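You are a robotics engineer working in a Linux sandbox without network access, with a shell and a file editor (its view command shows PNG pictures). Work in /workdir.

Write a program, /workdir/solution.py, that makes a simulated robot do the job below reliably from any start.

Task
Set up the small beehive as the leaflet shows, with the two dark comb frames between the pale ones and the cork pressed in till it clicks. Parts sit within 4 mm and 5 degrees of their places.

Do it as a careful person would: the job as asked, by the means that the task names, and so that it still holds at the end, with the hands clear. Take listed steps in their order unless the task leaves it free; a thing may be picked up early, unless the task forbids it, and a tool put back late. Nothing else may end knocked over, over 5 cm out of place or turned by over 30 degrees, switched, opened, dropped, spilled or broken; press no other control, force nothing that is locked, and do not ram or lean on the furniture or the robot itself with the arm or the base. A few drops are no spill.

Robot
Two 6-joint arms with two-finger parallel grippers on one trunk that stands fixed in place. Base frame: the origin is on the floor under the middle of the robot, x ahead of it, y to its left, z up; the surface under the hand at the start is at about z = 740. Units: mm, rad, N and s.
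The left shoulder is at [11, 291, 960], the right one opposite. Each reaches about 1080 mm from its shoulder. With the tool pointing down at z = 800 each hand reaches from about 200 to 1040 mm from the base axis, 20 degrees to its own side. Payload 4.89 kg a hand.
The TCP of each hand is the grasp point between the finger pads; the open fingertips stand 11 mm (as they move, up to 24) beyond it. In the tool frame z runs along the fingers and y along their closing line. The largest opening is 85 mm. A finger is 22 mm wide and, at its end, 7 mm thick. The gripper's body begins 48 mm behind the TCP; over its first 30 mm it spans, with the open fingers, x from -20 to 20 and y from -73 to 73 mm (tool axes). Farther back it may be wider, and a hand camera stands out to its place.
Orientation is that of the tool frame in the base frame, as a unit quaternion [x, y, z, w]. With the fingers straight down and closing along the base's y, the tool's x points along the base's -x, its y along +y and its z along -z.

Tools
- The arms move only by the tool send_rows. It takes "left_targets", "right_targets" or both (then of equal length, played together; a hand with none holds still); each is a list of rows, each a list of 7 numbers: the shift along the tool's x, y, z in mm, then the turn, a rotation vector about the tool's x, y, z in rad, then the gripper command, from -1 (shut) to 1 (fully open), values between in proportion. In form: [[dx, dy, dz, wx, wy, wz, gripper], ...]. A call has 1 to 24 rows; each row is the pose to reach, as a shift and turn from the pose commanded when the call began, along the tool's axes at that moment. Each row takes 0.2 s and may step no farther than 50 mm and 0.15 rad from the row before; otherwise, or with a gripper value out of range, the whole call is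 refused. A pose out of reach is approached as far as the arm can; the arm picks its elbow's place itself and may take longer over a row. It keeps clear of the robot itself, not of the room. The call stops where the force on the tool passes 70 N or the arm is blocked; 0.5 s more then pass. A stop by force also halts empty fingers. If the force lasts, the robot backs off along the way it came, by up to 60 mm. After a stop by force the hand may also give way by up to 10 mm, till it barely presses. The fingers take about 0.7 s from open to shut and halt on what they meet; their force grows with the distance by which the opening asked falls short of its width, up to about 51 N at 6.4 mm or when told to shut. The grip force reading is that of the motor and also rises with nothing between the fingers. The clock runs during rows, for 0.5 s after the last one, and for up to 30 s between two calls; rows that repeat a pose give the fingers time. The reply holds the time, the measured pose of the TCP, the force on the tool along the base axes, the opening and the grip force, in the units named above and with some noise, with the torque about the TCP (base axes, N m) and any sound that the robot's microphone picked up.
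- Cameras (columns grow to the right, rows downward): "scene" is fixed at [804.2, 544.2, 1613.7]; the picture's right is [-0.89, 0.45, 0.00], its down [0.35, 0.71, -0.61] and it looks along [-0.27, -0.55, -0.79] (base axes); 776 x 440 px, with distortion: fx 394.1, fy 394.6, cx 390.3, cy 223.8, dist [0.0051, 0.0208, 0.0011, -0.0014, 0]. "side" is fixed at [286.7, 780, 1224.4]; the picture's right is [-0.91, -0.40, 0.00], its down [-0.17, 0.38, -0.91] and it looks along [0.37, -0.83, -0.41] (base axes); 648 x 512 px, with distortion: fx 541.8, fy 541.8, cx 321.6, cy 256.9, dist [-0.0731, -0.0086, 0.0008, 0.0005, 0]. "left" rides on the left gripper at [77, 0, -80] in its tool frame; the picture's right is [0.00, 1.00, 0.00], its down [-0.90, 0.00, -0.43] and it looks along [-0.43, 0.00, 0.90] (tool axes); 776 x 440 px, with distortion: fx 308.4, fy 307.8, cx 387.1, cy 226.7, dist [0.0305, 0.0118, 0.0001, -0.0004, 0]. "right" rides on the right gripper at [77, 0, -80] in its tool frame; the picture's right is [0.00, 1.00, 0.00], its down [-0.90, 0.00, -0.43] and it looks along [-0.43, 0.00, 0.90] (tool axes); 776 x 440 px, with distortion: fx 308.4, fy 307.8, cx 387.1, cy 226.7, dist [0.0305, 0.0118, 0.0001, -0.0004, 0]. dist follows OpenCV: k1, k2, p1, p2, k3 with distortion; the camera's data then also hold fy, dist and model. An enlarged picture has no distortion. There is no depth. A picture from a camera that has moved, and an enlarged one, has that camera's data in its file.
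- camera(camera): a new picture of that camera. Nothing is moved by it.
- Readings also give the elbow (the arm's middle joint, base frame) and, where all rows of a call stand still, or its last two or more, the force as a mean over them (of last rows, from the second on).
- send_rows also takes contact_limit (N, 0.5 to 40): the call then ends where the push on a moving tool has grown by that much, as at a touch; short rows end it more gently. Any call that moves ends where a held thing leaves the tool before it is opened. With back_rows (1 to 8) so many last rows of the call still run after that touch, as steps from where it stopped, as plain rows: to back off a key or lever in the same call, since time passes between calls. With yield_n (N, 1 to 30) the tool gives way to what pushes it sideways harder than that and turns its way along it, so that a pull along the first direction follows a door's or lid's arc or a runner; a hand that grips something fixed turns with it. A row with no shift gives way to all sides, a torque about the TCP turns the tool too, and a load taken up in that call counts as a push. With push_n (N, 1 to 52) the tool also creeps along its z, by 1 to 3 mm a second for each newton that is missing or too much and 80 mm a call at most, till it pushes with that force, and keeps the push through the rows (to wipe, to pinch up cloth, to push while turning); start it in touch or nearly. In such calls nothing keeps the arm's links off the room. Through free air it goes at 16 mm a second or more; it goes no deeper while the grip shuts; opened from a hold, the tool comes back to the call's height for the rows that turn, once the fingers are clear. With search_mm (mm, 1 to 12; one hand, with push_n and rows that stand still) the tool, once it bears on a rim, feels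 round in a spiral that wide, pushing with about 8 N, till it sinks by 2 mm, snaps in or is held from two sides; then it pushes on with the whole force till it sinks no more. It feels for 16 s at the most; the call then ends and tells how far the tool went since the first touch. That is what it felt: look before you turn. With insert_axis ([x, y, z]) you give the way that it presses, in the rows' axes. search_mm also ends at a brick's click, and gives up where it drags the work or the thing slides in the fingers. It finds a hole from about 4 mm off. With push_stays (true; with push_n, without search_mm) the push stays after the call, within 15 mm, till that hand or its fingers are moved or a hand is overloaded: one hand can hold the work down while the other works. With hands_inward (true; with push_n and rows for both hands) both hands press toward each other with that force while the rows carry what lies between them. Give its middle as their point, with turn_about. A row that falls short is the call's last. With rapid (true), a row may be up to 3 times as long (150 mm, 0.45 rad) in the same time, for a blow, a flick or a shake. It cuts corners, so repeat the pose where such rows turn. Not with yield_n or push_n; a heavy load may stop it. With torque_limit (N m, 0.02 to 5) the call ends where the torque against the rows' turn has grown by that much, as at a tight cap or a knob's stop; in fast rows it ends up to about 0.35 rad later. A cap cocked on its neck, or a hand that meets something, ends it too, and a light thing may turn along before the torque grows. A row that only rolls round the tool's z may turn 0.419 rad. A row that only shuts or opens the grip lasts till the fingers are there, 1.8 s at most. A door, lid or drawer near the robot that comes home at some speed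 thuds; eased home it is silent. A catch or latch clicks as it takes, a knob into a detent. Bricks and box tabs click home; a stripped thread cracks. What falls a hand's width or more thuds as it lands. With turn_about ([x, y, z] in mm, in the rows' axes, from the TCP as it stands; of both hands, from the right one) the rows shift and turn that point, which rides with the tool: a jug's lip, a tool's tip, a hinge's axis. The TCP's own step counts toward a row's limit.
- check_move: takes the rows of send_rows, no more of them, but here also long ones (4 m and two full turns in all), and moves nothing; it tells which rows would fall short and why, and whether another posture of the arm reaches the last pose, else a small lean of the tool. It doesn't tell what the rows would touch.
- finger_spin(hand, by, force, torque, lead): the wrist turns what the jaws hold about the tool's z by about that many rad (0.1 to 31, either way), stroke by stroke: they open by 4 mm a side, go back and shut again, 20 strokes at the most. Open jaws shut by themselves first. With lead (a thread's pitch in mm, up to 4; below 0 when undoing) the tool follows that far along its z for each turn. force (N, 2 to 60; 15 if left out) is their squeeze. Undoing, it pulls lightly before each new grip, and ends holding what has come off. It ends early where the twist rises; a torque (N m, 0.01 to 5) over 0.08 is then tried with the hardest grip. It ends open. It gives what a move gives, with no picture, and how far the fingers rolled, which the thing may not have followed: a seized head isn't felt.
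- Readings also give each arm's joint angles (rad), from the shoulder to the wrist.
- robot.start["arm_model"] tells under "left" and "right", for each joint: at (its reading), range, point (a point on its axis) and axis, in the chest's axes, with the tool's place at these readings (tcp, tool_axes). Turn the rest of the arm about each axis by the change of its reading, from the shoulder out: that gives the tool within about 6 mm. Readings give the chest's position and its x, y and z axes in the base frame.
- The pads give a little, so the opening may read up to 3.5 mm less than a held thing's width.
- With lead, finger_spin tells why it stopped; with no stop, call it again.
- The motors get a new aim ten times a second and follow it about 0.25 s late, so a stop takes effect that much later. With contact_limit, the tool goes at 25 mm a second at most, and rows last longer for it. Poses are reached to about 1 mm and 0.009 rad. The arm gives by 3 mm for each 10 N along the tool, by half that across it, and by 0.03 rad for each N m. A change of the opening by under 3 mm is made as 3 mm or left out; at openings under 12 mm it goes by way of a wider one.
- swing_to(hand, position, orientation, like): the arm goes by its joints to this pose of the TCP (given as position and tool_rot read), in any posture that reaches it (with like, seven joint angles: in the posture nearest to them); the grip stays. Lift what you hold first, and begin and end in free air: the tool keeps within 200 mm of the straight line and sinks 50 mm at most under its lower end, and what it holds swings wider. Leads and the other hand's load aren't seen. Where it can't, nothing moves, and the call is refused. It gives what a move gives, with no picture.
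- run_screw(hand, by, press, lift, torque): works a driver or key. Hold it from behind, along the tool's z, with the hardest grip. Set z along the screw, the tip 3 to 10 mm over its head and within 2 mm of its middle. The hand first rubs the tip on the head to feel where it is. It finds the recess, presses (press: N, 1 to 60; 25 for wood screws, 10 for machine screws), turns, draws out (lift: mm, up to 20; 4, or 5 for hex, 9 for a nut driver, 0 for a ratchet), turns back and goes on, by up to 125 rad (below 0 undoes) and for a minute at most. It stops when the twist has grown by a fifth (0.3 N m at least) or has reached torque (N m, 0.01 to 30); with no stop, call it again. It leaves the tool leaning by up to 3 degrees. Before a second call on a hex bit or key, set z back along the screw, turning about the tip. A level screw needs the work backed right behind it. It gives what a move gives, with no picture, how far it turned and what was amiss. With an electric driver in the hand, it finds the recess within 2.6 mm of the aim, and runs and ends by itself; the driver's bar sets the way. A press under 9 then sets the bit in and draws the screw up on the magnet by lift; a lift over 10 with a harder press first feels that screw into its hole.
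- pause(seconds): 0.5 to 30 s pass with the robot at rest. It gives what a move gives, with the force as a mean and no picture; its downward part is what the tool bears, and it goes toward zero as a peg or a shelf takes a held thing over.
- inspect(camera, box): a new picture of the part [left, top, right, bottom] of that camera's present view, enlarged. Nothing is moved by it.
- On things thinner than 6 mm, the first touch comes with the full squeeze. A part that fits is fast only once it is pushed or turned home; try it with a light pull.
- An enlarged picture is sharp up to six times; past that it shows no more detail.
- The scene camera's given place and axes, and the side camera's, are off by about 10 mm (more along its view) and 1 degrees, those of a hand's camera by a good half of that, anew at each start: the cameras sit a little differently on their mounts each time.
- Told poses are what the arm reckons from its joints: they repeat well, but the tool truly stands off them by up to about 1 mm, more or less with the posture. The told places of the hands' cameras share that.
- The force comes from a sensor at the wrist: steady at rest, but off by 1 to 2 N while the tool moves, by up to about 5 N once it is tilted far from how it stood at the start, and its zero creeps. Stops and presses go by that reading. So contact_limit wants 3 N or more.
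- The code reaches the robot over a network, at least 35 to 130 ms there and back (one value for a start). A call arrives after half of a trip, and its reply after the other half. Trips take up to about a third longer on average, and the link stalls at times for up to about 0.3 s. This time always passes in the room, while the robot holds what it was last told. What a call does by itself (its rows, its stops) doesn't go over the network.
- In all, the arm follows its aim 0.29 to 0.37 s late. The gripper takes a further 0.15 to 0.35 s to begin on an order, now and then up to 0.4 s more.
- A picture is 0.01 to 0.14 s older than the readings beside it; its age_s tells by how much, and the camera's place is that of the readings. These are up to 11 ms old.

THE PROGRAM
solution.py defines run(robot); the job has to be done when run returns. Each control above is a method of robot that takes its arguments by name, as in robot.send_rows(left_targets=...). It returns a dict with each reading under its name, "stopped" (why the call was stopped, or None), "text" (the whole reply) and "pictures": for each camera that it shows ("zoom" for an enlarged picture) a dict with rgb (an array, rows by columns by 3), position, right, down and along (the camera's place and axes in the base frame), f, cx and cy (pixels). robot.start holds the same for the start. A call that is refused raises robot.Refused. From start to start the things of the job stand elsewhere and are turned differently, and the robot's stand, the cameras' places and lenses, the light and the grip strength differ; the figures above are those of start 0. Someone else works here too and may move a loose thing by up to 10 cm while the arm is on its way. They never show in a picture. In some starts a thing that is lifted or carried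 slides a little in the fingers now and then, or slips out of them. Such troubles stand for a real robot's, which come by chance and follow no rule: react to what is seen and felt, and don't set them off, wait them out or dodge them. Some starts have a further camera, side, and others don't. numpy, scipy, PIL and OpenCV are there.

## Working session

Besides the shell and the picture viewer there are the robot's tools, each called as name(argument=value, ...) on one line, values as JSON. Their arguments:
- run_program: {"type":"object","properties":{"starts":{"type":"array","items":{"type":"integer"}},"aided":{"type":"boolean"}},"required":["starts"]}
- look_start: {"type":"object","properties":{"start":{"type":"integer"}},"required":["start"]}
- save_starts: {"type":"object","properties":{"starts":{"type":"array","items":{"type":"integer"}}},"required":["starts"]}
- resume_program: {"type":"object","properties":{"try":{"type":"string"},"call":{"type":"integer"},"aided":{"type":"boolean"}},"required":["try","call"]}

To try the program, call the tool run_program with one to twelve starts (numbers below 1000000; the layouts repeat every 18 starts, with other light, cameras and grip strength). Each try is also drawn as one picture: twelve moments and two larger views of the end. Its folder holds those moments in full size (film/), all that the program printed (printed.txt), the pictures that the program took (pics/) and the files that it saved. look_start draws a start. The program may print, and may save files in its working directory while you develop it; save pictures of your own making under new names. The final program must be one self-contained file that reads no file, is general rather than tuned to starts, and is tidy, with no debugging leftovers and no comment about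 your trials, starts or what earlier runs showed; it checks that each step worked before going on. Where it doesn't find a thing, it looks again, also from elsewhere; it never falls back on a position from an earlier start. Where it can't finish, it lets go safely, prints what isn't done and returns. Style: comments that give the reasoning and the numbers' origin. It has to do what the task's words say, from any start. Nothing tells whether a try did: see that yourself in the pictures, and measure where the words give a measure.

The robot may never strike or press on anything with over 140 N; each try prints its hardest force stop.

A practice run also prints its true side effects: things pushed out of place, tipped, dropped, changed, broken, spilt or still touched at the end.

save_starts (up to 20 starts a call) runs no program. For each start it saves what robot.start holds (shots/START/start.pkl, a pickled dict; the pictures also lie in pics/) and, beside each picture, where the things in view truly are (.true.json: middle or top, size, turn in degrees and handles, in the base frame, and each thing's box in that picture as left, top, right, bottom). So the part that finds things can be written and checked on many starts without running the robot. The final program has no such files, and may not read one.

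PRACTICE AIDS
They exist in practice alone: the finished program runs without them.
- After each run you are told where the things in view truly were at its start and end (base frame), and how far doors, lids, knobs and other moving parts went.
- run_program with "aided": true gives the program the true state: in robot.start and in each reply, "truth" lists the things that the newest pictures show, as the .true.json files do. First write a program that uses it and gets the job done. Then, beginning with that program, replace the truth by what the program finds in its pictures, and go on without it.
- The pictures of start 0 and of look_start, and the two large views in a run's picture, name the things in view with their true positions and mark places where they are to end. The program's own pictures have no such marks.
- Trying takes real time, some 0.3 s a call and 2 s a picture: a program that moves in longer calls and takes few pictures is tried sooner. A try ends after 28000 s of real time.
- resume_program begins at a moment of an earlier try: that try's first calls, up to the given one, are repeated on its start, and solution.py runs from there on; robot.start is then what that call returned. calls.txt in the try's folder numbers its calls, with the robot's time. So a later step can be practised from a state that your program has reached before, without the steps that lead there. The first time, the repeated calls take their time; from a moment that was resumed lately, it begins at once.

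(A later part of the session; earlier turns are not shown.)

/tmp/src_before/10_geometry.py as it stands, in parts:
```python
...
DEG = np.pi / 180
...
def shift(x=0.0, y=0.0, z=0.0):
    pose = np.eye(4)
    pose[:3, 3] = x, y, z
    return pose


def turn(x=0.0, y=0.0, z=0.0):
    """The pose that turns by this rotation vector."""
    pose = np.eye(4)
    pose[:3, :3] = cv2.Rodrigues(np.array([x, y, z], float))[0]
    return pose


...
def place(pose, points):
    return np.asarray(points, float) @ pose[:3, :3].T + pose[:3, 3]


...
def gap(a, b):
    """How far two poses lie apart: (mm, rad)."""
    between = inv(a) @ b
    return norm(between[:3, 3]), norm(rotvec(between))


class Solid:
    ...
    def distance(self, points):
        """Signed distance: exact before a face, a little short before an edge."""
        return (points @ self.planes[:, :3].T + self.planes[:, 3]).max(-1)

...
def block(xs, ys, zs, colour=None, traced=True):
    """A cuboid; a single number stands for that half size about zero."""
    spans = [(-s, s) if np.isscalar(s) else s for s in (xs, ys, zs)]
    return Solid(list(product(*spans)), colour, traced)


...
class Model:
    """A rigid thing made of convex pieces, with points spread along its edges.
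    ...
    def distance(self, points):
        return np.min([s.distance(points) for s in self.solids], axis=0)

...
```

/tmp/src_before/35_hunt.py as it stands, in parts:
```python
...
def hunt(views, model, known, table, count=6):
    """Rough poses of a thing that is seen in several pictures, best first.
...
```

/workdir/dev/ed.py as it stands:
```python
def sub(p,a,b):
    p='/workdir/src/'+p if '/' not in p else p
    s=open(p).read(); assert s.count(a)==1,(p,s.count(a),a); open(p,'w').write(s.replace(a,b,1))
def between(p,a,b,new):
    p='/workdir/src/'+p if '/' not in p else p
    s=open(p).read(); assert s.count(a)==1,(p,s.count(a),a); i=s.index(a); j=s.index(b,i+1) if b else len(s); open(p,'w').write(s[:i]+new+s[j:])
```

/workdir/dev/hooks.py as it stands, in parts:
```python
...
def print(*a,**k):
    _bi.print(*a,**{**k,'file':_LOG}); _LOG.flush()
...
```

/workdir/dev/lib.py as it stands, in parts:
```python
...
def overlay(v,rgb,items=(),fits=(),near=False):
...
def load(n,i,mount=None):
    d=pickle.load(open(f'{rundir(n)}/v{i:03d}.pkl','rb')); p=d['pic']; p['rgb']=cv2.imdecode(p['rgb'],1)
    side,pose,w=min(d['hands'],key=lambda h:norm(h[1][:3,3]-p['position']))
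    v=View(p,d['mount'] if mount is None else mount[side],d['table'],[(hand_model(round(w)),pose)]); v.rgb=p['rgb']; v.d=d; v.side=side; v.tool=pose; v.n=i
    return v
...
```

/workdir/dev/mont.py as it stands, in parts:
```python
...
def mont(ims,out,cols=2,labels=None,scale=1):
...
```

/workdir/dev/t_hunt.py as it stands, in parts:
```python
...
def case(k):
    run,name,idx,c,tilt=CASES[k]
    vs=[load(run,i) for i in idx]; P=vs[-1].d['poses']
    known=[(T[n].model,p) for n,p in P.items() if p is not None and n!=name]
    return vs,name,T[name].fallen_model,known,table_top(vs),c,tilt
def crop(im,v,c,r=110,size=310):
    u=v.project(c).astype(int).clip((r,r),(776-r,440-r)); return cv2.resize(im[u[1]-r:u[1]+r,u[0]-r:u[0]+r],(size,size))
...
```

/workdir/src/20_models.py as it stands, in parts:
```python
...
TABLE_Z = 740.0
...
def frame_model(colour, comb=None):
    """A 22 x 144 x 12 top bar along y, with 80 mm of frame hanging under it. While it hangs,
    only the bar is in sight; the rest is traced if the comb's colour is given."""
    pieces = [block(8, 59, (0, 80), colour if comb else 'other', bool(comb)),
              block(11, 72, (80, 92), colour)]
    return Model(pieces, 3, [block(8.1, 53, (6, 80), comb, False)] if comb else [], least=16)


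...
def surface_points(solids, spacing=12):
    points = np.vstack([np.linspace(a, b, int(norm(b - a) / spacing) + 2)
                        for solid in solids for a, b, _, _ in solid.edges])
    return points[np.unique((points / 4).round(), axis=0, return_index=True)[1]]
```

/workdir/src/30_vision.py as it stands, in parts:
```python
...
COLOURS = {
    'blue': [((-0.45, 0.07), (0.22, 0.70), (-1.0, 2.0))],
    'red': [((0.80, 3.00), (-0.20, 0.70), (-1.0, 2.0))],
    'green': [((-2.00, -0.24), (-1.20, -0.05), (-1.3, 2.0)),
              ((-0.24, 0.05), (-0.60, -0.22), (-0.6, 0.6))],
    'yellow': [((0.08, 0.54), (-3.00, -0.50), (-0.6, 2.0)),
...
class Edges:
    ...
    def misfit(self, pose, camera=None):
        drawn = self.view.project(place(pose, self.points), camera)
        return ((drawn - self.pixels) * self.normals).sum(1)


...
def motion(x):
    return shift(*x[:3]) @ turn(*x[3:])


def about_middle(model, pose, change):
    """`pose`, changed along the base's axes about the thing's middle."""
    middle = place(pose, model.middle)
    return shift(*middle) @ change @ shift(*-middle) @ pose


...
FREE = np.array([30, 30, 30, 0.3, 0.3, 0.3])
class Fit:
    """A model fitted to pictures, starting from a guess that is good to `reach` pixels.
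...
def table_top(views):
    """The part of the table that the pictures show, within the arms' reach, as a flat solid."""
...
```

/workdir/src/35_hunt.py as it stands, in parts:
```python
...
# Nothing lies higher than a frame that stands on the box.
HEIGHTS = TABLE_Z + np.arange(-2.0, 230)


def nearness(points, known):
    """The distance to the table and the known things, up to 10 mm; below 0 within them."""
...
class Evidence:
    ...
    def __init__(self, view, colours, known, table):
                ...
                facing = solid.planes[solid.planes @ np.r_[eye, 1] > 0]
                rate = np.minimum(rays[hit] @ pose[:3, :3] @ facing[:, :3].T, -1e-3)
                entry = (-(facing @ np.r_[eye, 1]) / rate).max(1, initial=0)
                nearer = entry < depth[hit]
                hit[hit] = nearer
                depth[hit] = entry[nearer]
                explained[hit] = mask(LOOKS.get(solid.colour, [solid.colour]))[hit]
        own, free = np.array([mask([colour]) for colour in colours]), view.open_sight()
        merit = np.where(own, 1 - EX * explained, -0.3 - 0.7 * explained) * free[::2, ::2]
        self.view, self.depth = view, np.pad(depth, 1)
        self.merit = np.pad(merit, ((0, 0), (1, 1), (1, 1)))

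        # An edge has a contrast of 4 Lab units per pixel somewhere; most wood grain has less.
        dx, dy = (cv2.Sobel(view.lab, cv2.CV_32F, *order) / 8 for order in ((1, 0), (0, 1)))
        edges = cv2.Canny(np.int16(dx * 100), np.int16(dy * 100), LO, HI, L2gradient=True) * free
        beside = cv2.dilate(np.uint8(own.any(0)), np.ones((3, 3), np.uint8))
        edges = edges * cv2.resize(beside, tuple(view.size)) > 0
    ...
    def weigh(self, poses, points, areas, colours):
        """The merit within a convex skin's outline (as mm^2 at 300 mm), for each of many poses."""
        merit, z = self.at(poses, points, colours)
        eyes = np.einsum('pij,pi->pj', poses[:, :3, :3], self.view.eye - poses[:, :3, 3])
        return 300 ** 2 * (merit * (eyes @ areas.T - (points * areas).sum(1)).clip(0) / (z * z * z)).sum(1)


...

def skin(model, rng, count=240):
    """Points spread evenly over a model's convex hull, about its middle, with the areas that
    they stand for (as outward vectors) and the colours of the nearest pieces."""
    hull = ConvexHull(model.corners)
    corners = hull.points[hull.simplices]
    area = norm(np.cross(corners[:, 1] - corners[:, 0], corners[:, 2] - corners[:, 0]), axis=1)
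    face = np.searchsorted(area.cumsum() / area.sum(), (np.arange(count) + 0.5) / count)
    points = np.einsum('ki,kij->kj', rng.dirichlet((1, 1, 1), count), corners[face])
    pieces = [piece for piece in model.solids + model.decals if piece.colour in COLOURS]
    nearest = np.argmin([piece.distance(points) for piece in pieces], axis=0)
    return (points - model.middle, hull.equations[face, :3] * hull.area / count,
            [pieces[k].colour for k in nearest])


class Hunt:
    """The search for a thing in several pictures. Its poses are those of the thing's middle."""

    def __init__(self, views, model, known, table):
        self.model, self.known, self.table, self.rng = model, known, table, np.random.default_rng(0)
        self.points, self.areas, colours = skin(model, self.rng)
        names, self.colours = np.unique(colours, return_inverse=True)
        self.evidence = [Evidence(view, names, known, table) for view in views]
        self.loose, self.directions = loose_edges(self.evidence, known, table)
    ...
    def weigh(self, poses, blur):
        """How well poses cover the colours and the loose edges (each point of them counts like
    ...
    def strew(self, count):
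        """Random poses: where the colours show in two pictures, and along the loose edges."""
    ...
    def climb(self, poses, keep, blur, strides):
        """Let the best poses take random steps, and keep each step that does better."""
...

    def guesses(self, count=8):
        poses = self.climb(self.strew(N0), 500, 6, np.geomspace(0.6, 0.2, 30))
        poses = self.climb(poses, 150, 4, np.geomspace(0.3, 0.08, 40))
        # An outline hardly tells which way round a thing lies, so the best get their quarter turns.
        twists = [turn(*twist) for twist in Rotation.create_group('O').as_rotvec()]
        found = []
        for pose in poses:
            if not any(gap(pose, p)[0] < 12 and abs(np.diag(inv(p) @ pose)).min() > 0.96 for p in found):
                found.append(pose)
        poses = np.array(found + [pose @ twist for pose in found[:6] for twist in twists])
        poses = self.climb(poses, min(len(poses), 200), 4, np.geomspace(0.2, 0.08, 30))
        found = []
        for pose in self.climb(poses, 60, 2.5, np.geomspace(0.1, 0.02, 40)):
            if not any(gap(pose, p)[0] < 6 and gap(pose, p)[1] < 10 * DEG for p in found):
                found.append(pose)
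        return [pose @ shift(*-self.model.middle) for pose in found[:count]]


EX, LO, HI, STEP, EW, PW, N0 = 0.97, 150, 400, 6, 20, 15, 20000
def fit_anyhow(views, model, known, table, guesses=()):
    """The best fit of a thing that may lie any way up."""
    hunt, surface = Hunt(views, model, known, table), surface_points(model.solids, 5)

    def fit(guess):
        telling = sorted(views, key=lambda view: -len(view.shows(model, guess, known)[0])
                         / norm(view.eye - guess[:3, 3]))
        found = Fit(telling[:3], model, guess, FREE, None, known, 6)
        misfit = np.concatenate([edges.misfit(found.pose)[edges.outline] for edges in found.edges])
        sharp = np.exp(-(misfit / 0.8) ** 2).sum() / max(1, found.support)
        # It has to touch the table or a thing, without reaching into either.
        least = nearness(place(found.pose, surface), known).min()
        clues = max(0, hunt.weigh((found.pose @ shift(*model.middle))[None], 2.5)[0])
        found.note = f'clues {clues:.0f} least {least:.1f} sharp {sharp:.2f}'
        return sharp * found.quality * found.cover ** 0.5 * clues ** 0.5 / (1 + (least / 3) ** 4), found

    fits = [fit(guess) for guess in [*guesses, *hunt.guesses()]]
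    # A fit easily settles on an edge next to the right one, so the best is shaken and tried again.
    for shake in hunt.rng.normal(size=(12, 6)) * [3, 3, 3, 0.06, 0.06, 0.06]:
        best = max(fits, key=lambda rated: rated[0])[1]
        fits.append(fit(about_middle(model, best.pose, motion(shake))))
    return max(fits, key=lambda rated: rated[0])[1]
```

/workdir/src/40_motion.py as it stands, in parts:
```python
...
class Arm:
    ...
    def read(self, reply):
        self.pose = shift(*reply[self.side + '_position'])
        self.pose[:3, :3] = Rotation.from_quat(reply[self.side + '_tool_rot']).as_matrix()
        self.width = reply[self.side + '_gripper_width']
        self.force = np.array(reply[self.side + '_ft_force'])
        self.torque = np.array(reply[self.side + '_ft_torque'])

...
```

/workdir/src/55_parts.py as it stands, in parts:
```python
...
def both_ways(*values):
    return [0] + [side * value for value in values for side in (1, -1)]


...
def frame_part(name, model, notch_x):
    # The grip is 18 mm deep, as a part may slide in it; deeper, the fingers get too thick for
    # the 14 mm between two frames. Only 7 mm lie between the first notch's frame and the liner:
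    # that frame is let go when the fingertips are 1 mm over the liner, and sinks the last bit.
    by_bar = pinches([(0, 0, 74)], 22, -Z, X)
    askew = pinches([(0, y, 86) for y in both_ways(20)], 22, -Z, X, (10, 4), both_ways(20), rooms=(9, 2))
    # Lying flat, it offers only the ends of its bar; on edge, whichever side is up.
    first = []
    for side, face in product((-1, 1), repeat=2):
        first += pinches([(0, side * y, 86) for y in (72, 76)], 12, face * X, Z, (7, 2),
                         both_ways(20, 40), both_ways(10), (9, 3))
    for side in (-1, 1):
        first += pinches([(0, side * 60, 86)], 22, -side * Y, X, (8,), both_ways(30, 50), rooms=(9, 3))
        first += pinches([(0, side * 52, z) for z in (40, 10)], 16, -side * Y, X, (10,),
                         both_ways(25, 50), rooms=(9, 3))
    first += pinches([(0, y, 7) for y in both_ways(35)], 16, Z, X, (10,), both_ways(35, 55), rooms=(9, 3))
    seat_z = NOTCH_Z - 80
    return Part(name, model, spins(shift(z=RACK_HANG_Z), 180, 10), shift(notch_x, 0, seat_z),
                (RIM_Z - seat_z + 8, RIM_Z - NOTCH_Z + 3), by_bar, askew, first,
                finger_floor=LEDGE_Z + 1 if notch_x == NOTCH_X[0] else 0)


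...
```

View /workdir/pics/a.png

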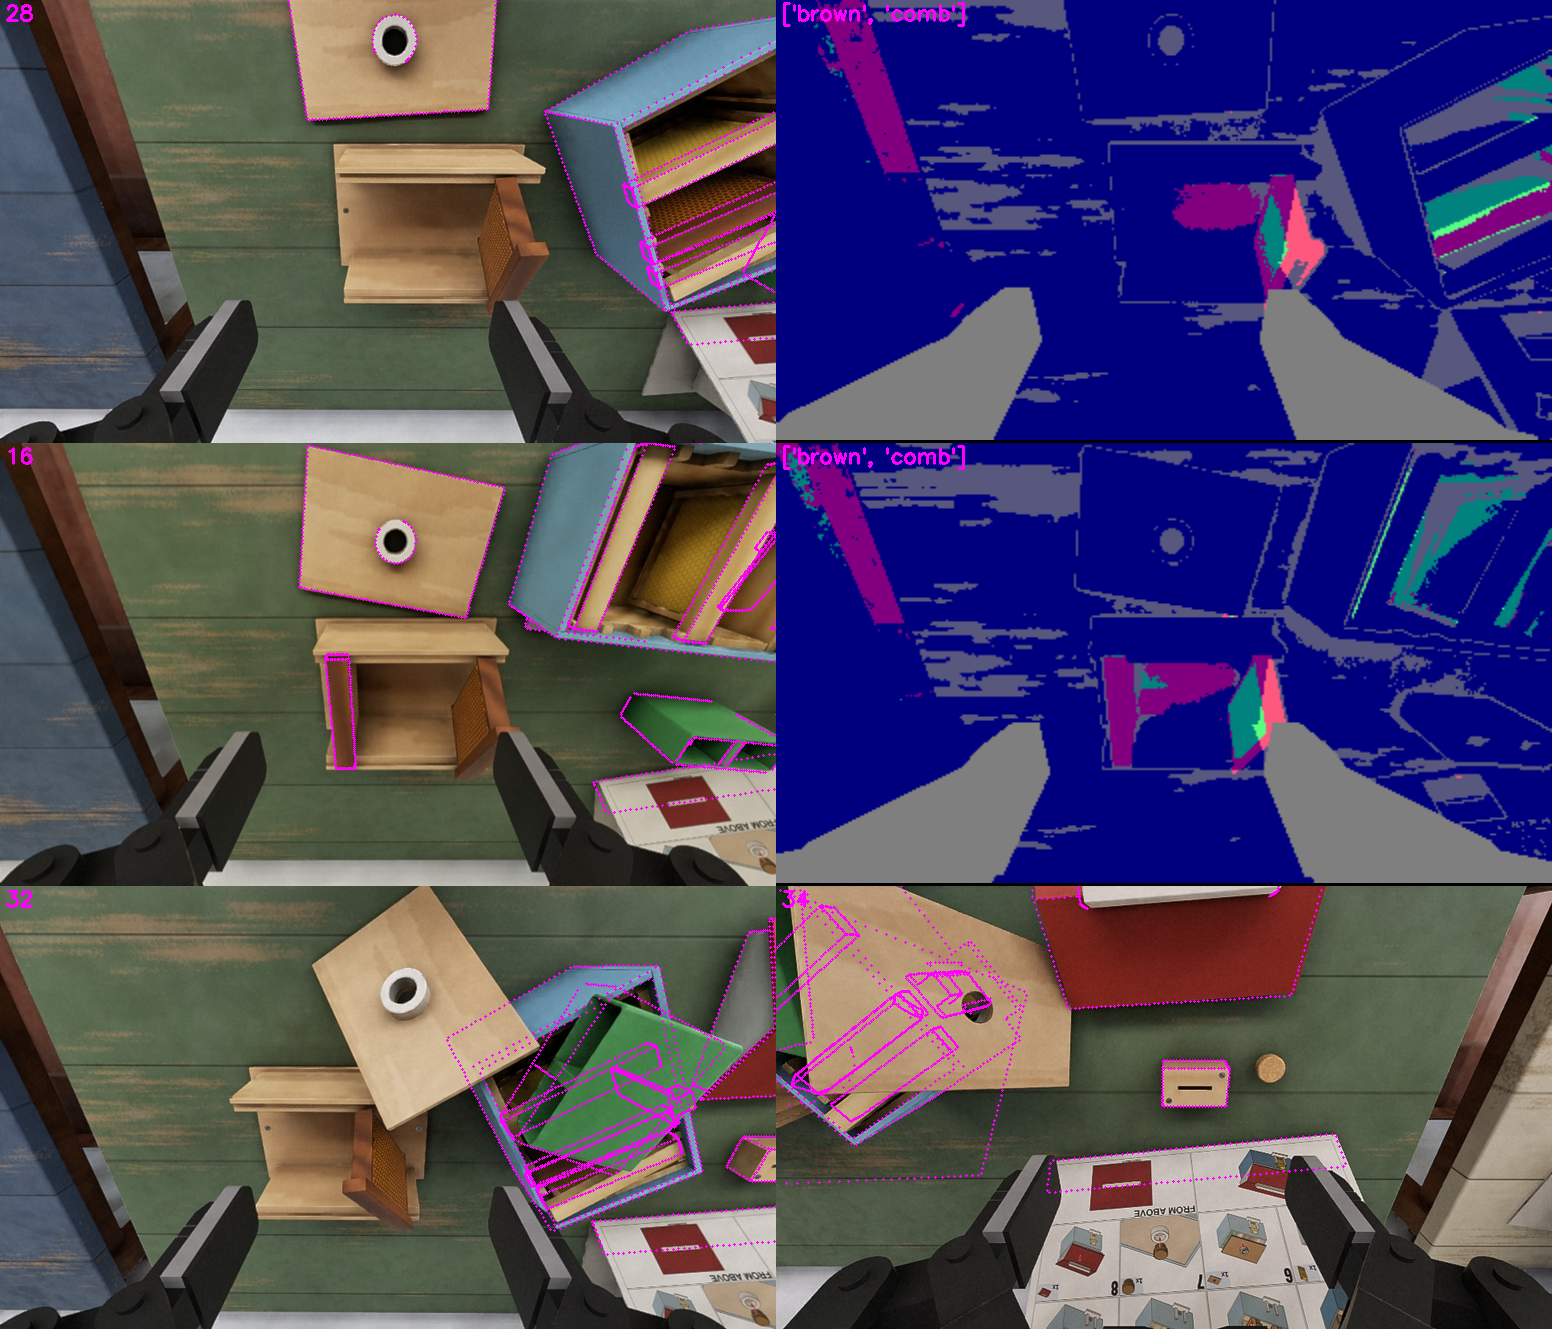

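```bash
cd /workdir && python3 - <<'P'
exec(open('dev/ed.py').read())
between('35_hunt.py','def skin(','class Hunt','''def skin(model, rng, count=300):
    """Points spread evenly over a model's faces, about its middle, with the areas that they
    stand for (as outward vectors) and their colours."""
    hulls = [ConvexHull(solid.corners) for solid in model.solids]
    corners = np.vstack([hull.points[hull.simplices] for hull in hulls])
    area = norm(np.cross(corners[:, 1] - corners[:, 0], corners[:, 2] - corners[:, 0]), axis=1) / 2
    face = np.searchsorted(area.cumsum() / area.sum(), (np.arange(count) + 0.5) / count)
    points = np.einsum('ki,kij->kj', rng.dirichlet((1, 1, 1), count), corners[face])
    normals = np.vstack([hull.equations[:, :3] for hull in hulls])[face]
    bare = model.distance(points + normals / 2) > 0
    pieces = [piece for piece in model.solids + model.decals if piece.colour in COLOURS]
    nearest = np.argmin([piece.distance(points[bare]) for piece in pieces], axis=0)
    return (points[bare] - model.middle, normals[bare] * area.sum() / count,
            [pieces[k].colour for k in nearest])


''')
sub('35_hunt.py',"merit = np.where(own, 1 - EX * explained, -0.3 - 0.7 * explained) * free[::2, ::2]",
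"merit = np.where(own.any(0), (1 - EX * explained) * (own - 0.1), -0.2 - NEG * explained) * free[::2, ::2]")
sub('35_hunt.py',"EX, LO, HI, STEP, EW, PW, N0 = 0.97, 150, 400, 6, 20, 15, 20000","EX, LO, HI, STEP, EW, PW, N0, NEG = 0.9, 150, 400, 6, 20, 15, 20000, 0.6")
sub('35_hunt.py',"sharp = np.exp(-(misfit / 0.8) ** 2).sum() / max(1, found.support)","sharp = np.exp(-(misfit / 0.8) ** 2).sum()")
sub('35_hunt.py',"return sharp * found.quality * found.cover ** 0.5 * clues ** 0.5 /","return sharp * found.quality * clues ** 0.5 /")
P
export OMP_NUM_THREADS=1 OPENBLAS_NUM_THREADS=1; python3 dev/t_hunt.py 16 17 19 20 21 26 27 28 29 32 33 37 38 3 8 11 22
```

```text
16 19:13 first dark frame 12s q0.44 c0.34 clues 1913 least -0.6 sharp 177.33 err [0.9 1.2 0.6] tilt 32/32 
17 19:13 first dark frame 12s q0.53 c0.49 clues 6043 least -0.4 sharp 251.38 err [0.7 0.8 0.7] tilt 32/32 
19 19:15 first pale frame 17s q0.63 c0.41 clues 3820 least -1.1 sharp 200.02 err [ 0.5  0.  -0.2] tilt 80/80 
20 19:15 first pale frame 15s q0.20 c0.18 clues 1305 least 1.0 sharp 65.03 err [-164.2 -354.9  -22. ] tilt 165/80 <<<
21 19:3 first pale frame 19s q0.52 c0.45 clues 4669 least -0.8 sharp 244.50 err [ 0.1 -0.9 -0.5] tilt 3/4 
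26 19:9 first dark frame 21s q0.54 c0.48 clues 6327 least -1.8 sharp 267.38 err [ 2.8  0.4 -0.8] tilt 4/0 
27 19:9 first dark frame 20s q0.55 c0.48 clues 7376 least -1.3 sharp 265.03 err [ 1.8 -0.1 -0.7] tilt 3/0 
28 19:9 second dark frame 13s q0.60 c0.55 clues 2917 least -1.2 sharp 283.81 err [ 0.4 -1.6  0.5] tilt 32/32 
29 19:9 second dark frame 12s q0.50 c0.48 clues 4406 least -1.3 sharp 226.45 err [ 0.3 -1.5  0.6] tilt 32/32 
32 19:9 crown board 13s q0.99 c0.95 clues 59061 least 0.1 sharp 516.41 err [-0.1 -1.3  0.4] tilt 40/40 
33 19:9 crown board 10s q0.99 c0.90 clues 71506 least 0.0 sharp 491.45 err [ 0.2 -1.6  0.3] tilt 40/40 
37 20:33 second pale frame 12s q0.75 c0.50 clues 4696 least -0.6 sharp 268.58 err [ 1.1  0.7 -0.1] tilt 1/0 
38 20:33 second pale frame 10s q0.81 c0.38 clues 3161 least -0.1 sharp 226.60 err [ 1.9 -0.5  0.4] tilt 1/0 
3 18:4 first pale frame 19s q0.64 c0.58 clues 10146 least -0.5 sharp 301.97 err [-0.4  0.  -0.8] tilt 83/84 
8 18:15 cork 9s q0.70 c0.59 clues 1951 least 1.7 sharp 79.44 err [1.4 1.1 3.4] tilt 164/90 <<<
11 16:28 first pale frame 8s q0.87 c0.87 clues 14519 least -0.8 sharp 467.51 err [-0.3  1.2 -0.5] tilt 0/0 
22 19:9 first pale frame 15s q0.64 c0.48 clues 7081 least -0.7 sharp 267.72 err [ 0.3 -1.8  1.2] tilt 37/37 
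ok 15 of 17
```

View /workdir/pics/a.png

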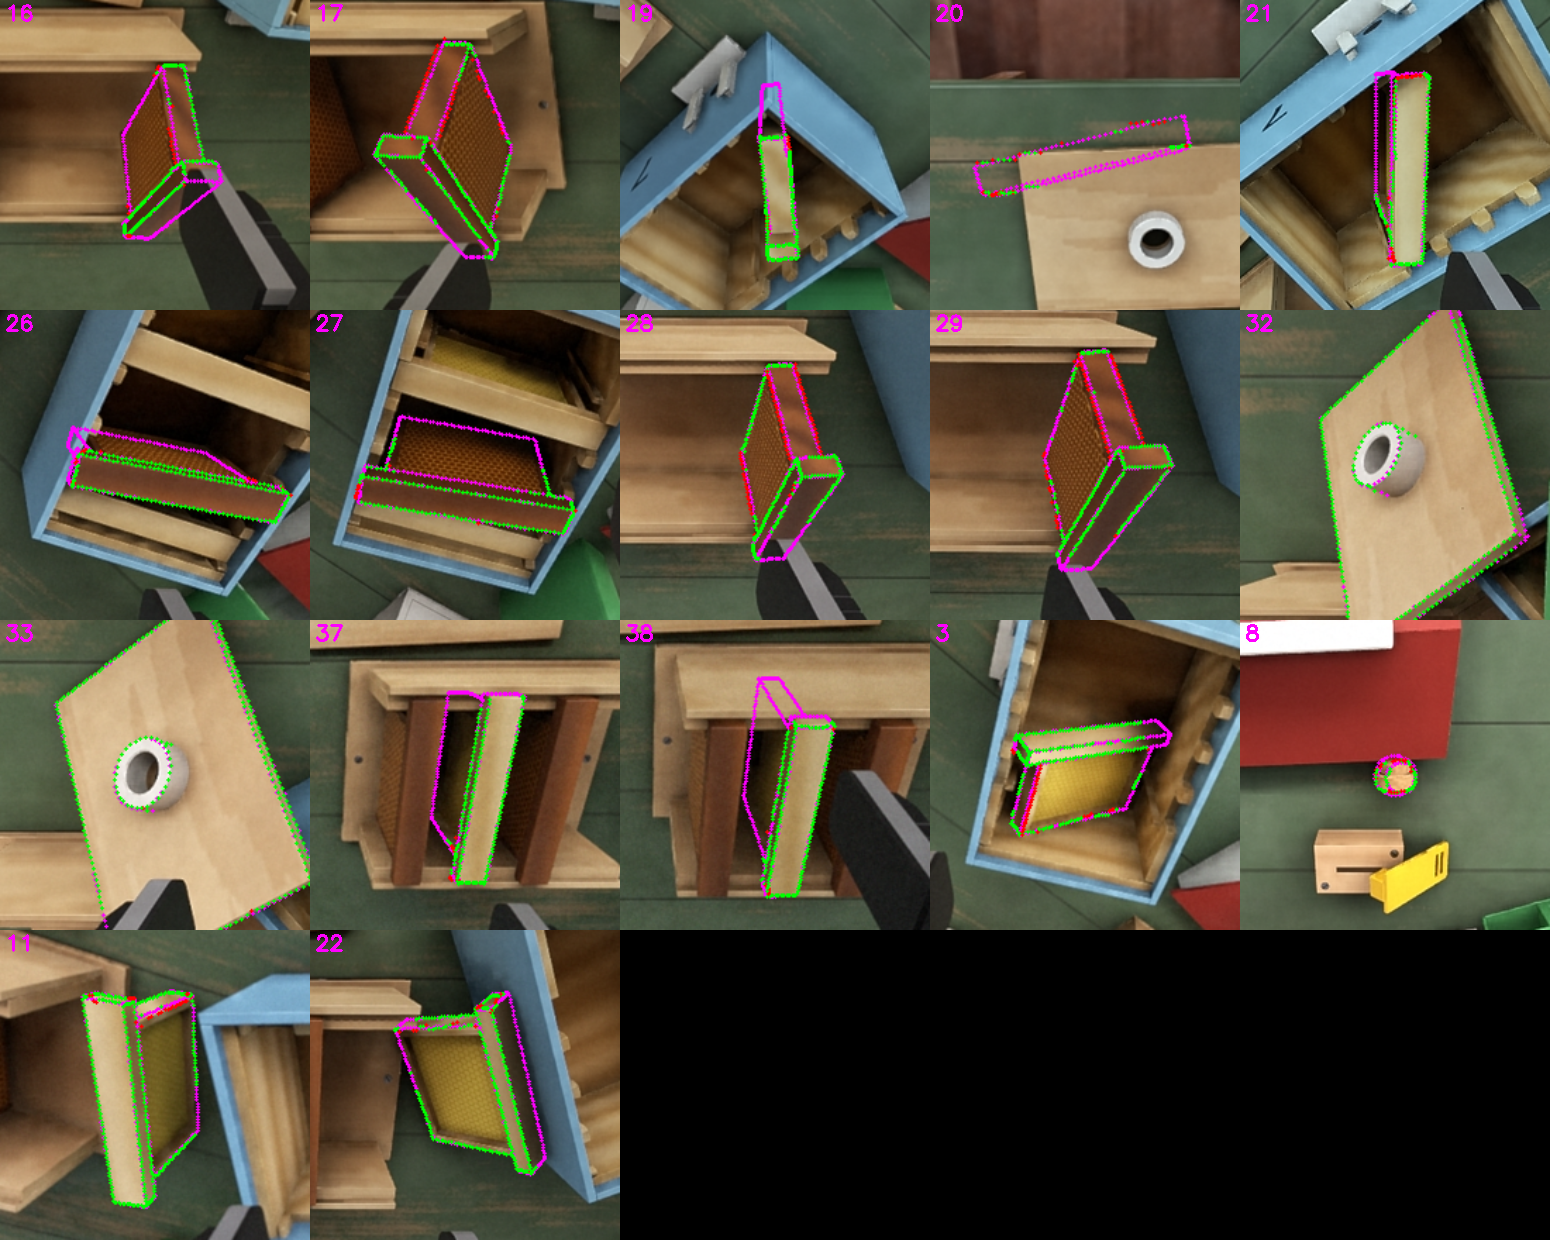

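```bash
cd /workdir && python3 - <<'P'
exec(open('dev/ed.py').read())
between('35_hunt.py','    def guesses(self','EX, LO, HI','''    def guesses(self):
        """The likeliest poses, as those of the thing's origin."""
        poses = self.climb(self.strew(N0), 500, 6, np.geomspace(0.6, 0.2, 30))
        poses = self.climb(poses, 150, 4, np.geomspace(0.3, 0.08, 40))
        # An outline hardly tells which way round a thing lies, so the best get their quarter turns.
        twists = [turn(*twist) for twist in Rotation.create_group('O').as_rotvec()]
        poses = [pose @ twist for pose in distinct(poses, 12)[:8] for twist in twists]
        poses = self.climb(np.array(poses), 120, 4, np.geomspace(0.2, 0.08, 30))
        poses = self.climb(poses, 60, 2.5, np.geomspace(0.1, 0.02, 40))
        scores = self.weigh(poses, 2.5)
        poses = distinct(poses[scores >= scores[0] - abs(scores[0]) / 2], 6)[:24]
        return [pose @ shift(*-self.model.middle) for pose in poses]


''')
sub('35_hunt.py','class Hunt:','''def distinct(poses, apart):
    """The poses without those that repeat an earlier one to so many mm and degrees."""
    kept = []
    for pose in poses:
        if all(max(np.divide(gap(pose, other), (1, DEG))) > apart for other in kept):
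            kept.append(pose)
    return kept


class Hunt:''')
P
cat > dev/x_dims.py <<'P'
exec(open('/workdir/dev/t_hunt.py').read().split("if __name__")[0])
import os
if not os.path.exists('/workdir/dev/fits.pkl'):
    F={}
    for k in (0,5,6,10,11,13,14,17,23,25,29):
        vs,name,m,known,table,c,tilt=case(k); F[k]=fit_anyhow(vs,m,known,table).pose
    pickle.dump(F,open('/workdir/dev/fits.pkl','wb'))
F=pickle.load(open('/workdir/dev/fits.pkl','rb')); C={k:case(k) for k in F}
for hx,hy,z0 in ((8,59,0),(7,59,0),(9,59,0),(10,59,0),(6,59,0),(8,58,0),(8,60,0),(8,61,0),(8,62,0),(9,60,0),(9,61,0),(7,60,0),(7,61,0)):
    out=[]
    for k in F:
        vs,name,m,known,*_=C[k]; col='wood' if 'pale' in name else 'brown'
        M=Model([block(hx,hy,(z0,80),col),block(11,72,(80,92),col)],3,least=16)
        f=Fit(vs,M,F[k],FREE,None,known,4); r=np.concatenate([e.misfit(f.pose) for e in f.edges]); out.append(int(np.exp(-(r/.8)**2).sum()))
    print(hx,hy,z0,out,sum(out))
P
OMP_NUM_THREADS=1 python3 dev/x_dims.py
```

```text
8 59 0 [418, 598, 586, 500, 556, 435, 524, 352, 471, 369, 322] 5131
7 59 0 [402, 579, 612, 492, 519, 402, 506, 320, 451, 353, 301] 4937
9 59 0 [424, 593, 562, 558, 571, 442, 519, 381, 498, 376, 398] 5322
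10 59 0 [411, 579, 547, 511, 546, 434, 504, 446, 459, 357, 418] 5212
6 59 0 [393, 551, 617, 479, 508, 378, 477, 310, 458, 340, 316] 4827
8 58 0 [410, 607, 635, 495, 529, 428, 512, 359, 449, 360, 325] 5109
8 60 0 [391, 546, 523, 461, 561, 459, 533, 350, 462, 341, 345] 4972
8 61 0 [364, 527, 478, 475, 536, 443, 510, 351, 459, 311, 344] 4798
8 62 0 [340, 509, 472, 463, 535, 409, 500, 348, 435, 303, 338] 4652
9 60 0 [391, 524, 501, 523, 518, 444, 526, 380, 447, 311, 391] 4956
9 61 0 [358, 510, 469, 517, 498, 420, 506, 336, 434, 290, 355] 4693
7 60 0 [387, 551, 561, 462, 517, 444, 516, 333, 430, 362, 279] 4842
7 61 0 [380, 528, 503, 471, 510, 442, 508, 357, 444, 336, 300] 4779
```

```bash
cd /workdir && sed -i 's/^for hx,hy,z0 in .*/for hx,hy,z0 in ((9,58,0),(9,58.5,0),(9,57.5,0),(9.5,58,0),(9.5,58.5,0),(9,58,1),(9,58,-1),(9,58,2)):/' dev/x_dims.py && OMP_NUM_THREADS=1 python3 dev/x_dims.py; sed -n '/^class Hunt/,$p' src/35_hunt.py | head -5; grep -n "def guesses" src/35_hunt.py
```

```text
9 58 0 [425, 617, 623, 558, 554, 429, 530, 369, 504, 387, 384] 5380
9 58.5 0 [430, 612, 606, 570, 570, 445, 521, 374, 517, 396, 400] 5441
9 57.5 0 [402, 599, 607, 537, 532, 412, 524, 368, 461, 361, 375] 5178
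9.5 58 0 [427, 615, 614, 560, 580, 442, 543, 439, 508, 394, 435] 5557
9.5 58.5 0 [433, 608, 598, 559, 577, 449, 540, 443, 507, 394, 438] 5546
9 58 1 [426, 553, 628, 565, 561, 422, 551, 371, 494, 356, 361] 5288
9 58 -1 [425, 568, 597, 551, 551, 422, 530, 359, 484, 372, 389] 5248
9 58 2 [425, 480, 615, 559, 564, 399, 565, 350, 468, 313, 335] 5073
class Hunt:
    """The search for a thing in several pictures. Its poses are those of the thing's middle."""

    def __init__(self, views, model, known, table):
        self.model, self.known, self.table, self.rng = model, known, table, np.random.default_rng(0)
207:    def guesses(self):
```

```bash
cd /workdir && python3 - <<'P'
exec(open('dev/ed.py').read())
sub('20_models.py',"block(8, 59, (0, 80)","block(9.5, 58, (0, 80)")
sub('20_models.py',"block(8.1, 53, (6, 80)","block(9.6, 52, (6, 80)")
sub('55_parts.py',"for z in (40, 10)], 16,","for z in (40, 10)], 19,")
sub('55_parts.py',"both_ways(35)], 16, Z","both_ways(35)], 19, Z")
P
cat >> dev/t_hunt.py <<'P'
P
cat > dev/t_neg.py <<'P'
exec(open('/workdir/dev/t_hunt.py').read().split("if __name__")[0])
def neg(a):
    cv2.setNumThreads(1)
    run,idx,name=a
    vs=[load(run,i) for i in idx]; P=vs[-1].d['poses']; known=[(T[n].model,p) for n,p in P.items() if p is not None]
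    tr={t['name']:t for v in vs for t in v.d['truth']}
    m=T[name].fallen_model; f=fit_anyhow(vs,m,known,table_top(vs))
    return f'{run} {name} q{f.quality:.2f} c{f.cover:.2f} {f.note} {place(f.pose,m.middle).round()}'
import multiprocessing as mp
A=[(r,i,n) for r,i in (('20:31',(7,8,9)),('20:34',(7,8,9)),('20:35',(7,8,9))) for n in ('first pale frame','first dark frame','cork','crown board','gate')]
with mp.get_context('fork').Pool(2) as p: print('\n'.join(p.map(neg,A,1)))
P
export OMP_NUM_THREADS=1 OPENBLAS_NUM_THREADS=1; ALL=1 python3 dev/t_hunt.py | cut -c1-130
```

```text
0 18:0 first pale frame 10s q0.88 c0.58 clues 10911 least -0.2 sharp 286.54 err [-2.2 -0.1 -0.4] tilt 94/95 
1 18:0 feeder 10s q0.98 c0.95 clues 38278 least -0.4 sharp 443.04 err [-0.8 -0.7  0.2] tilt 89/89 
2 18:0 cork 7s q0.99 c0.99 clues 2328 least -0.2 sharp 173.99 err [-1.1  0.  -0.3] tilt 89/90 
3 18:4 first pale frame 18s q0.62 c0.54 clues 11106 least -1.4 sharp 284.38 err [-0.2 -0.5 -1.3] tilt 82/84 
4 18:4 feeder 8s q0.97 c0.97 clues 40654 least 0.0 sharp 498.63 err [0.5 0.8 0.8] tilt 89/89 
5 18:15 first pale frame 9s q0.96 c0.96 clues 21547 least -1.3 sharp 515.23 err [ 0.3 -0.7 -1.2] tilt 89/89 
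6 18:15 first dark frame 13s q0.81 c0.81 clues 11048 least -2.0 sharp 424.35 err [ 1.1  1.3 -1.7] tilt 88/89 
7 18:15 feeder 10s q0.98 c0.98 clues 42042 least 0.3 sharp 543.10 err [-1.  -0.4  0.8] tilt 89/89 
8 18:15 cork 10s q0.72 c0.58 clues 1960 least -0.9 sharp 75.30 err [ 2.3 -0.4  1.1] tilt 149/90 <<<
9 18:15 gate 10s q0.98 c0.98 clues 10431 least -0.1 sharp 368.40 err [-0.2 -0.2  0.4] tilt 45/45 
10 14:14 second dark frame 17s q0.89 c0.89 clues 10125 least -0.7 sharp 459.64 err [-0.3  0.6 -0.1] tilt 47/47 
11 16:28 first pale frame 13s q0.83 c0.83 clues 14855 least -0.6 sharp 476.64 err [-0.6  1.2 -0.4] tilt 0/0 
12 19:13 first pale frame 15s q0.76 c0.58 clues 9707 least 0.4 sharp 285.80 err [-0.2  0.1  0.3] tilt 96/96 
13 19:13 first pale frame 13s q0.70 c0.60 clues 24090 least -0.2 sharp 307.74 err [0.4 0.2 0. ] tilt 97/96 
14 19:13 second pale frame 15s q0.88 c0.87 clues 24879 least -0.2 sharp 462.38 err [-0.6  0.1 -0.8] tilt 10/10 
15 19:13 second pale frame 15s q0.91 c0.78 clues 12161 least -0.1 sharp 385.91 err [-0.5 -0.1 -0.6] tilt 10/10 
16 19:13 first dark frame 10s q0.52 c0.41 clues 2738 least -1.1 sharp 223.42 err [0.5 0.5 0.4] tilt 32/32 
17 19:13 first dark frame 11s q0.64 c0.59 clues 6189 least -0.3 sharp 305.61 err [ 0.5 -0.   0.7] tilt 32/32 
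18 19:15 gate 11s q0.98 c0.98 clues 11624 least -0.8 sharp 385.75 err [-0.4  0.1 -0.4] tilt 45/45 
19 19:15 first pale frame 17s q0.73 c0.47 clues 4679 least 0.4 sharp 235.02 err [-0.4  0.4  0.6] tilt 80/80 
20 19:15 first pale frame 15s q0.76 c0.22 clues 1924 least -1.7 sharp 109.23 err [-2.1 -0.   1.4] tilt 80/80 
21 19:3 first pale frame 19s q0.51 c0.46 clues 4692 least -0.7 sharp 253.95 err [ 0.6 -0.3 -0.5] tilt 3/4 
22 19:9 first pale frame 20s q0.63 c0.48 clues 7443 least -0.5 sharp 301.49 err [-0.1 -1.7  1.4] tilt 36/37 
23 19:9 first pale frame 18s q0.79 c0.58 clues 21587 least -0.7 sharp 371.21 err [ 0.2 -1.3  0.4] tilt 36/37 
24 19:9 second pale frame 15s q0.75 c0.61 clues 13654 least 0.3 sharp 345.51 err [-0.3 -1.6 -0.1] tilt 97/98 
25 19:9 second pale frame 17s q0.77 c0.49 clues 18320 least 0.0 sharp 291.95 err [-0.3 -1.2 -0.1] tilt 97/98 
26 19:9 first dark frame 21s q0.53 c0.46 clues 5920 least -1.4 sharp 259.34 err [ 2.5  0.  -0.9] tilt 3/0 
27 19:9 first dark frame 19s q0.54 c0.47 clues 7954 least -1.3 sharp 265.33 err [ 1.4 -0.4 -0.7] tilt 2/0 
28 19:9 second dark frame 10s q0.62 c0.57 clues 3652 least -1.2 sharp 323.75 err [ 0.3 -1.7  0.3] tilt 32/32 
29 19:9 second dark frame 13s q0.59 c0.56 clues 5173 least -1.3 sharp 291.15 err [ 0.2 -1.7  0.4] tilt 32/32 
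30 19:9 feeder 19s q0.93 c0.93 clues 115700 least -0.1 sharp 394.85 err [-0.3 -0.8  0.6] tilt 89/89 
31 19:9 feeder 19s q0.93 c0.92 clues 74316 least 0.7 sharp 482.76 err [-0.4 -1.1  1.1] tilt 89/89 
32 19:9 crown board 13s q0.99 c0.95 clues 59061 least 0.1 sharp 515.50 err [-0.1 -1.3  0.4] tilt 40/40 
33 19:9 crown board 13s q0.99 c0.89 clues 71788 least 0.0 sharp 491.01 err [ 0.2 -1.6  0.3] tilt 40/40 
34 19:9 cork 12s q0.20 c0.09 clues 5459 least 0.0 sharp 13.08 err [-137.6 -273.9  164.4] tilt 156/0 <<<
35 19:9 cork 13s q0.20 c0.09 clues 5750 least -1.0 sharp 12.56 err [-138.1 -273.8  165.5] tilt 155/0 <<<
36 20:33 gate 12s q0.98 c0.98 clues 13008 least -0.1 sharp 382.03 err [1.2 0.2 0.3] tilt 45/45 
37 20:33 second pale frame 13s q0.78 c0.53 clues 4454 least -0.9 sharp 304.57 err [ 2.2 -1.   0. ] tilt 2/0 
38 20:33 second pale frame 13s q0.81 c0.38 clues 3023 least 0.0 sharp 227.08 err [ 1.7 -1.   0.5] tilt 1/0 
39 20:34 crown board 13s q0.93 c0.93 clues 40919 least -1.6 sharp 477.70 err [-0.2  0.1 -0.2] tilt 1/0 
40 20:34 crown board 13s q0.85 c0.81 clues 77992 least -1.1 sharp 420.63 err [ 0.3 -0.6 -0.3] tilt 0/0 
ok 38 of 41
```

```bash
cd /workdir && python3 - <<'P'
exec(open('dev/ed.py').read())
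sub('35_hunt.py','''        # An outline hardly tells which way round a thing lies, so the best get their quarter turns.
        twists = [turn(*twist) for twist in Rotation.create_group('O').as_rotvec()]
        poses = [pose @ twist for pose in distinct(poses, 12)[:8] for twist in twists]
        poses = self.climb(np.array(poses), 120, 4, np.geomspace(0.2, 0.08, 30))
        poses = self.climb(poses, 60, 2.5, np.geomspace(0.1, 0.02, 40))
        scores = self.weigh(poses, 2.5)
        poses = distinct(poses[scores >= scores[0] - abs(scores[0]) / 2], 6)[:24]
        return [pose @ shift(*-self.model.middle) for pose in poses]
''','''        poses = np.vstack([pose @ QUARTER_TURNS for pose in distinct(poses, 12)[:8]])
        poses = self.climb(poses, 120, 4, np.geomspace(0.2, 0.08, 30))
        return self.likely(self.climb(poses, 60, 2.5, np.geomspace(0.1, 0.02, 40)))

    def likely(self, poses):
        """Those that do half as well as the best at least, as poses of the thing's origin."""
        scores = self.weigh(poses, 4)
        poses = distinct(poses[scores >= scores.max() - abs(scores.max()) / 2], 6)[:24]
        return [pose @ shift(*-self.model.middle) for pose in poses]
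''')
sub('35_hunt.py','''        """The likeliest poses, as those of the thing's origin."""
''','')
sub('35_hunt.py','''HEIGHTS = TABLE_Z + np.arange(-2.0, 230)
''','''HEIGHTS = TABLE_Z + np.arange(-2.0, 230)
# An outline hardly tells which way round a thing lies, so good poses are also tried with these.
QUARTER_TURNS = np.array([turn(*twist) for twist in Rotation.create_group('O').as_rotvec()])
''')
between('35_hunt.py','    fits = [fit(guess) for guess in [*guesses',None,'''    def best():
        return max(fits, key=lambda rated: rated[0])[1]

    fits = [fit(guess) for guess in [*guesses, *hunt.guesses()]]
    fits += [fit(guess) for guess in hunt.likely(best().pose @ shift(*model.middle) @ QUARTER_TURNS)]
    # A fit easily settles on an edge next to the right one, so the best is shaken and tried again.
    for shake in hunt.rng.normal(size=(12, 6)) * np.repeat([3, 5 / model.radius], 3):
        fits.append(fit(about_middle(model, best().pose, motion(shake))))
    return best()


''')
P
export OMP_NUM_THREADS=1 OPENBLAS_NUM_THREADS=1; python3 dev/t_hunt.py 2 8 | cut -c1-130; python3 dev/t_neg.py
```

```text
2 18:0 cork 10s q0.98 c0.98 clues 2375 least -0.2 sharp 174.04 err [-1.   0.  -0.3] tilt 89/90 
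8 18:15 cork 12s q0.72 c0.58 clues 1960 least -0.9 sharp 75.30 err [ 2.3 -0.4  1.1] tilt 149/90 <<<
ok 1 of 2
20:31 first pale frame q0.24 c0.17 clues 18858 least 10.0 sharp 75.50 [ 591. -248.  936.]
20:31 first dark frame q0.24 c0.07 clues 2189 least 0.5 sharp 39.13 [ 692. -386.  800.]
20:31 cork q0.29 c0.19 clues 8183 least 10.0 sharp 26.98 [ 618. -238.  969.]
20:31 crown board q0.25 c0.14 clues 38835 least -0.2 sharp 59.53 [ 606. -271.  853.]
20:31 gate q0.38 c0.19 clues 1742 least -2.1 sharp 67.41 [573.  79. 750.]
20:34 first pale frame q0.39 c0.26 clues 17147 least 10.0 sharp 128.81 [ 685. -287.  934.]
20:34 first dark frame q0.39 c0.22 clues 6188 least 1.3 sharp 108.95 [ 723. -363.  787.]
20:34 cork q0.34 c0.19 clues 8258 least 10.0 sharp 26.39 [ 682. -248.  974.]
20:34 crown board q0.11 c0.04 clues 27016 least 10.0 sharp 15.43 [ 476. -139. 1087.]
20:34 gate q0.40 c0.38 clues 1879 least -0.6 sharp 141.81 [ 721. -271.  760.]
20:35 first pale frame q0.29 c0.28 clues 13929 least 10.0 sharp 124.89 [ 479. -248.  860.]
20:35 first dark frame q0.27 c0.18 clues 3163 least 1.8 sharp 100.14 [ 616. -324.  799.]
20:35 cork q0.28 c0.25 clues 5977 least 10.0 sharp 31.84 [ 464. -246.  933.]
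20:35 crown board q0.17 c0.10 clues 25521 least 1.4 sharp 41.17 [ 454. -292.  838.]
20:35 gate q0.42 c0.37 clues 4767 least -0.8 sharp 97.97 [687.  96. 760.]
```

```bash
cd /workdir && OMP_NUM_THREADS=1 python3 - <<'P'
exec(open('dev/t_hunt.py').read().split("if __name__")[0])
vs,name,m,known,table,c,tilt=case(8)
h=Hunt(vs,m,known,table); surf=surface_points(m.solids,5); R=[]
for a in range(0,360,15):
    g=shift(*c)@turn(z=a*DEG)@turn(x=np.pi/2)@shift(*-m.middle)
    f=Fit(vs,m,g,FREE,None,known,6); r=np.concatenate([e.misfit(f.pose)[e.outline] for e in f.edges])
    R.append((f.quality,f))
    if f.quality>0.7: print(a,f'q{f.quality:.2f} c{f.cover:.2f} sharp {np.exp(-(r/.8)**2).sum():.0f}',h.weigh((f.pose@shift(*m.middle))[None],2.5),nearness(place(f.pose,surf),known).min().round(1),np.arccos(f.pose[2,2])/DEG)
G=h.guesses(); print(len(G),[int(np.arccos(g[2,2])/DEG) for g in G])
f=max(R,key=lambda r:r[0])[1]; f2=fit_anyhow(vs,m,known,table)
mont([crop(overlay(v,v.rgb,[(m,x.pose)]),v,c,30) for x in (f,f2) for v in vs],'pics/a.png',3,labels=list(range(6)))
P
```

```text
75 q0.93 c0.67 sharp 105 [1889.89] 0.8 88.74350924873033
90 q0.95 c0.68 sharp 107 [1946.55] 0.5 88.79191941126483
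105 q0.94 c0.69 sharp 106 [1915.06] 0.6 88.21073089311214
120 q0.80 c0.66 sharp 90 [1793.6] -1.0 78.61702824318222
195 q0.70 c0.56 sharp 73 [1670.21] -1.2 89.62728776047246
24 [163, 159, 153, 120, 119, 156, 139, 86, 65, 61, 154, 73, 149, 127, 140, 156, 156, 82, 163, 151, 125, 143, 152, 159]
```

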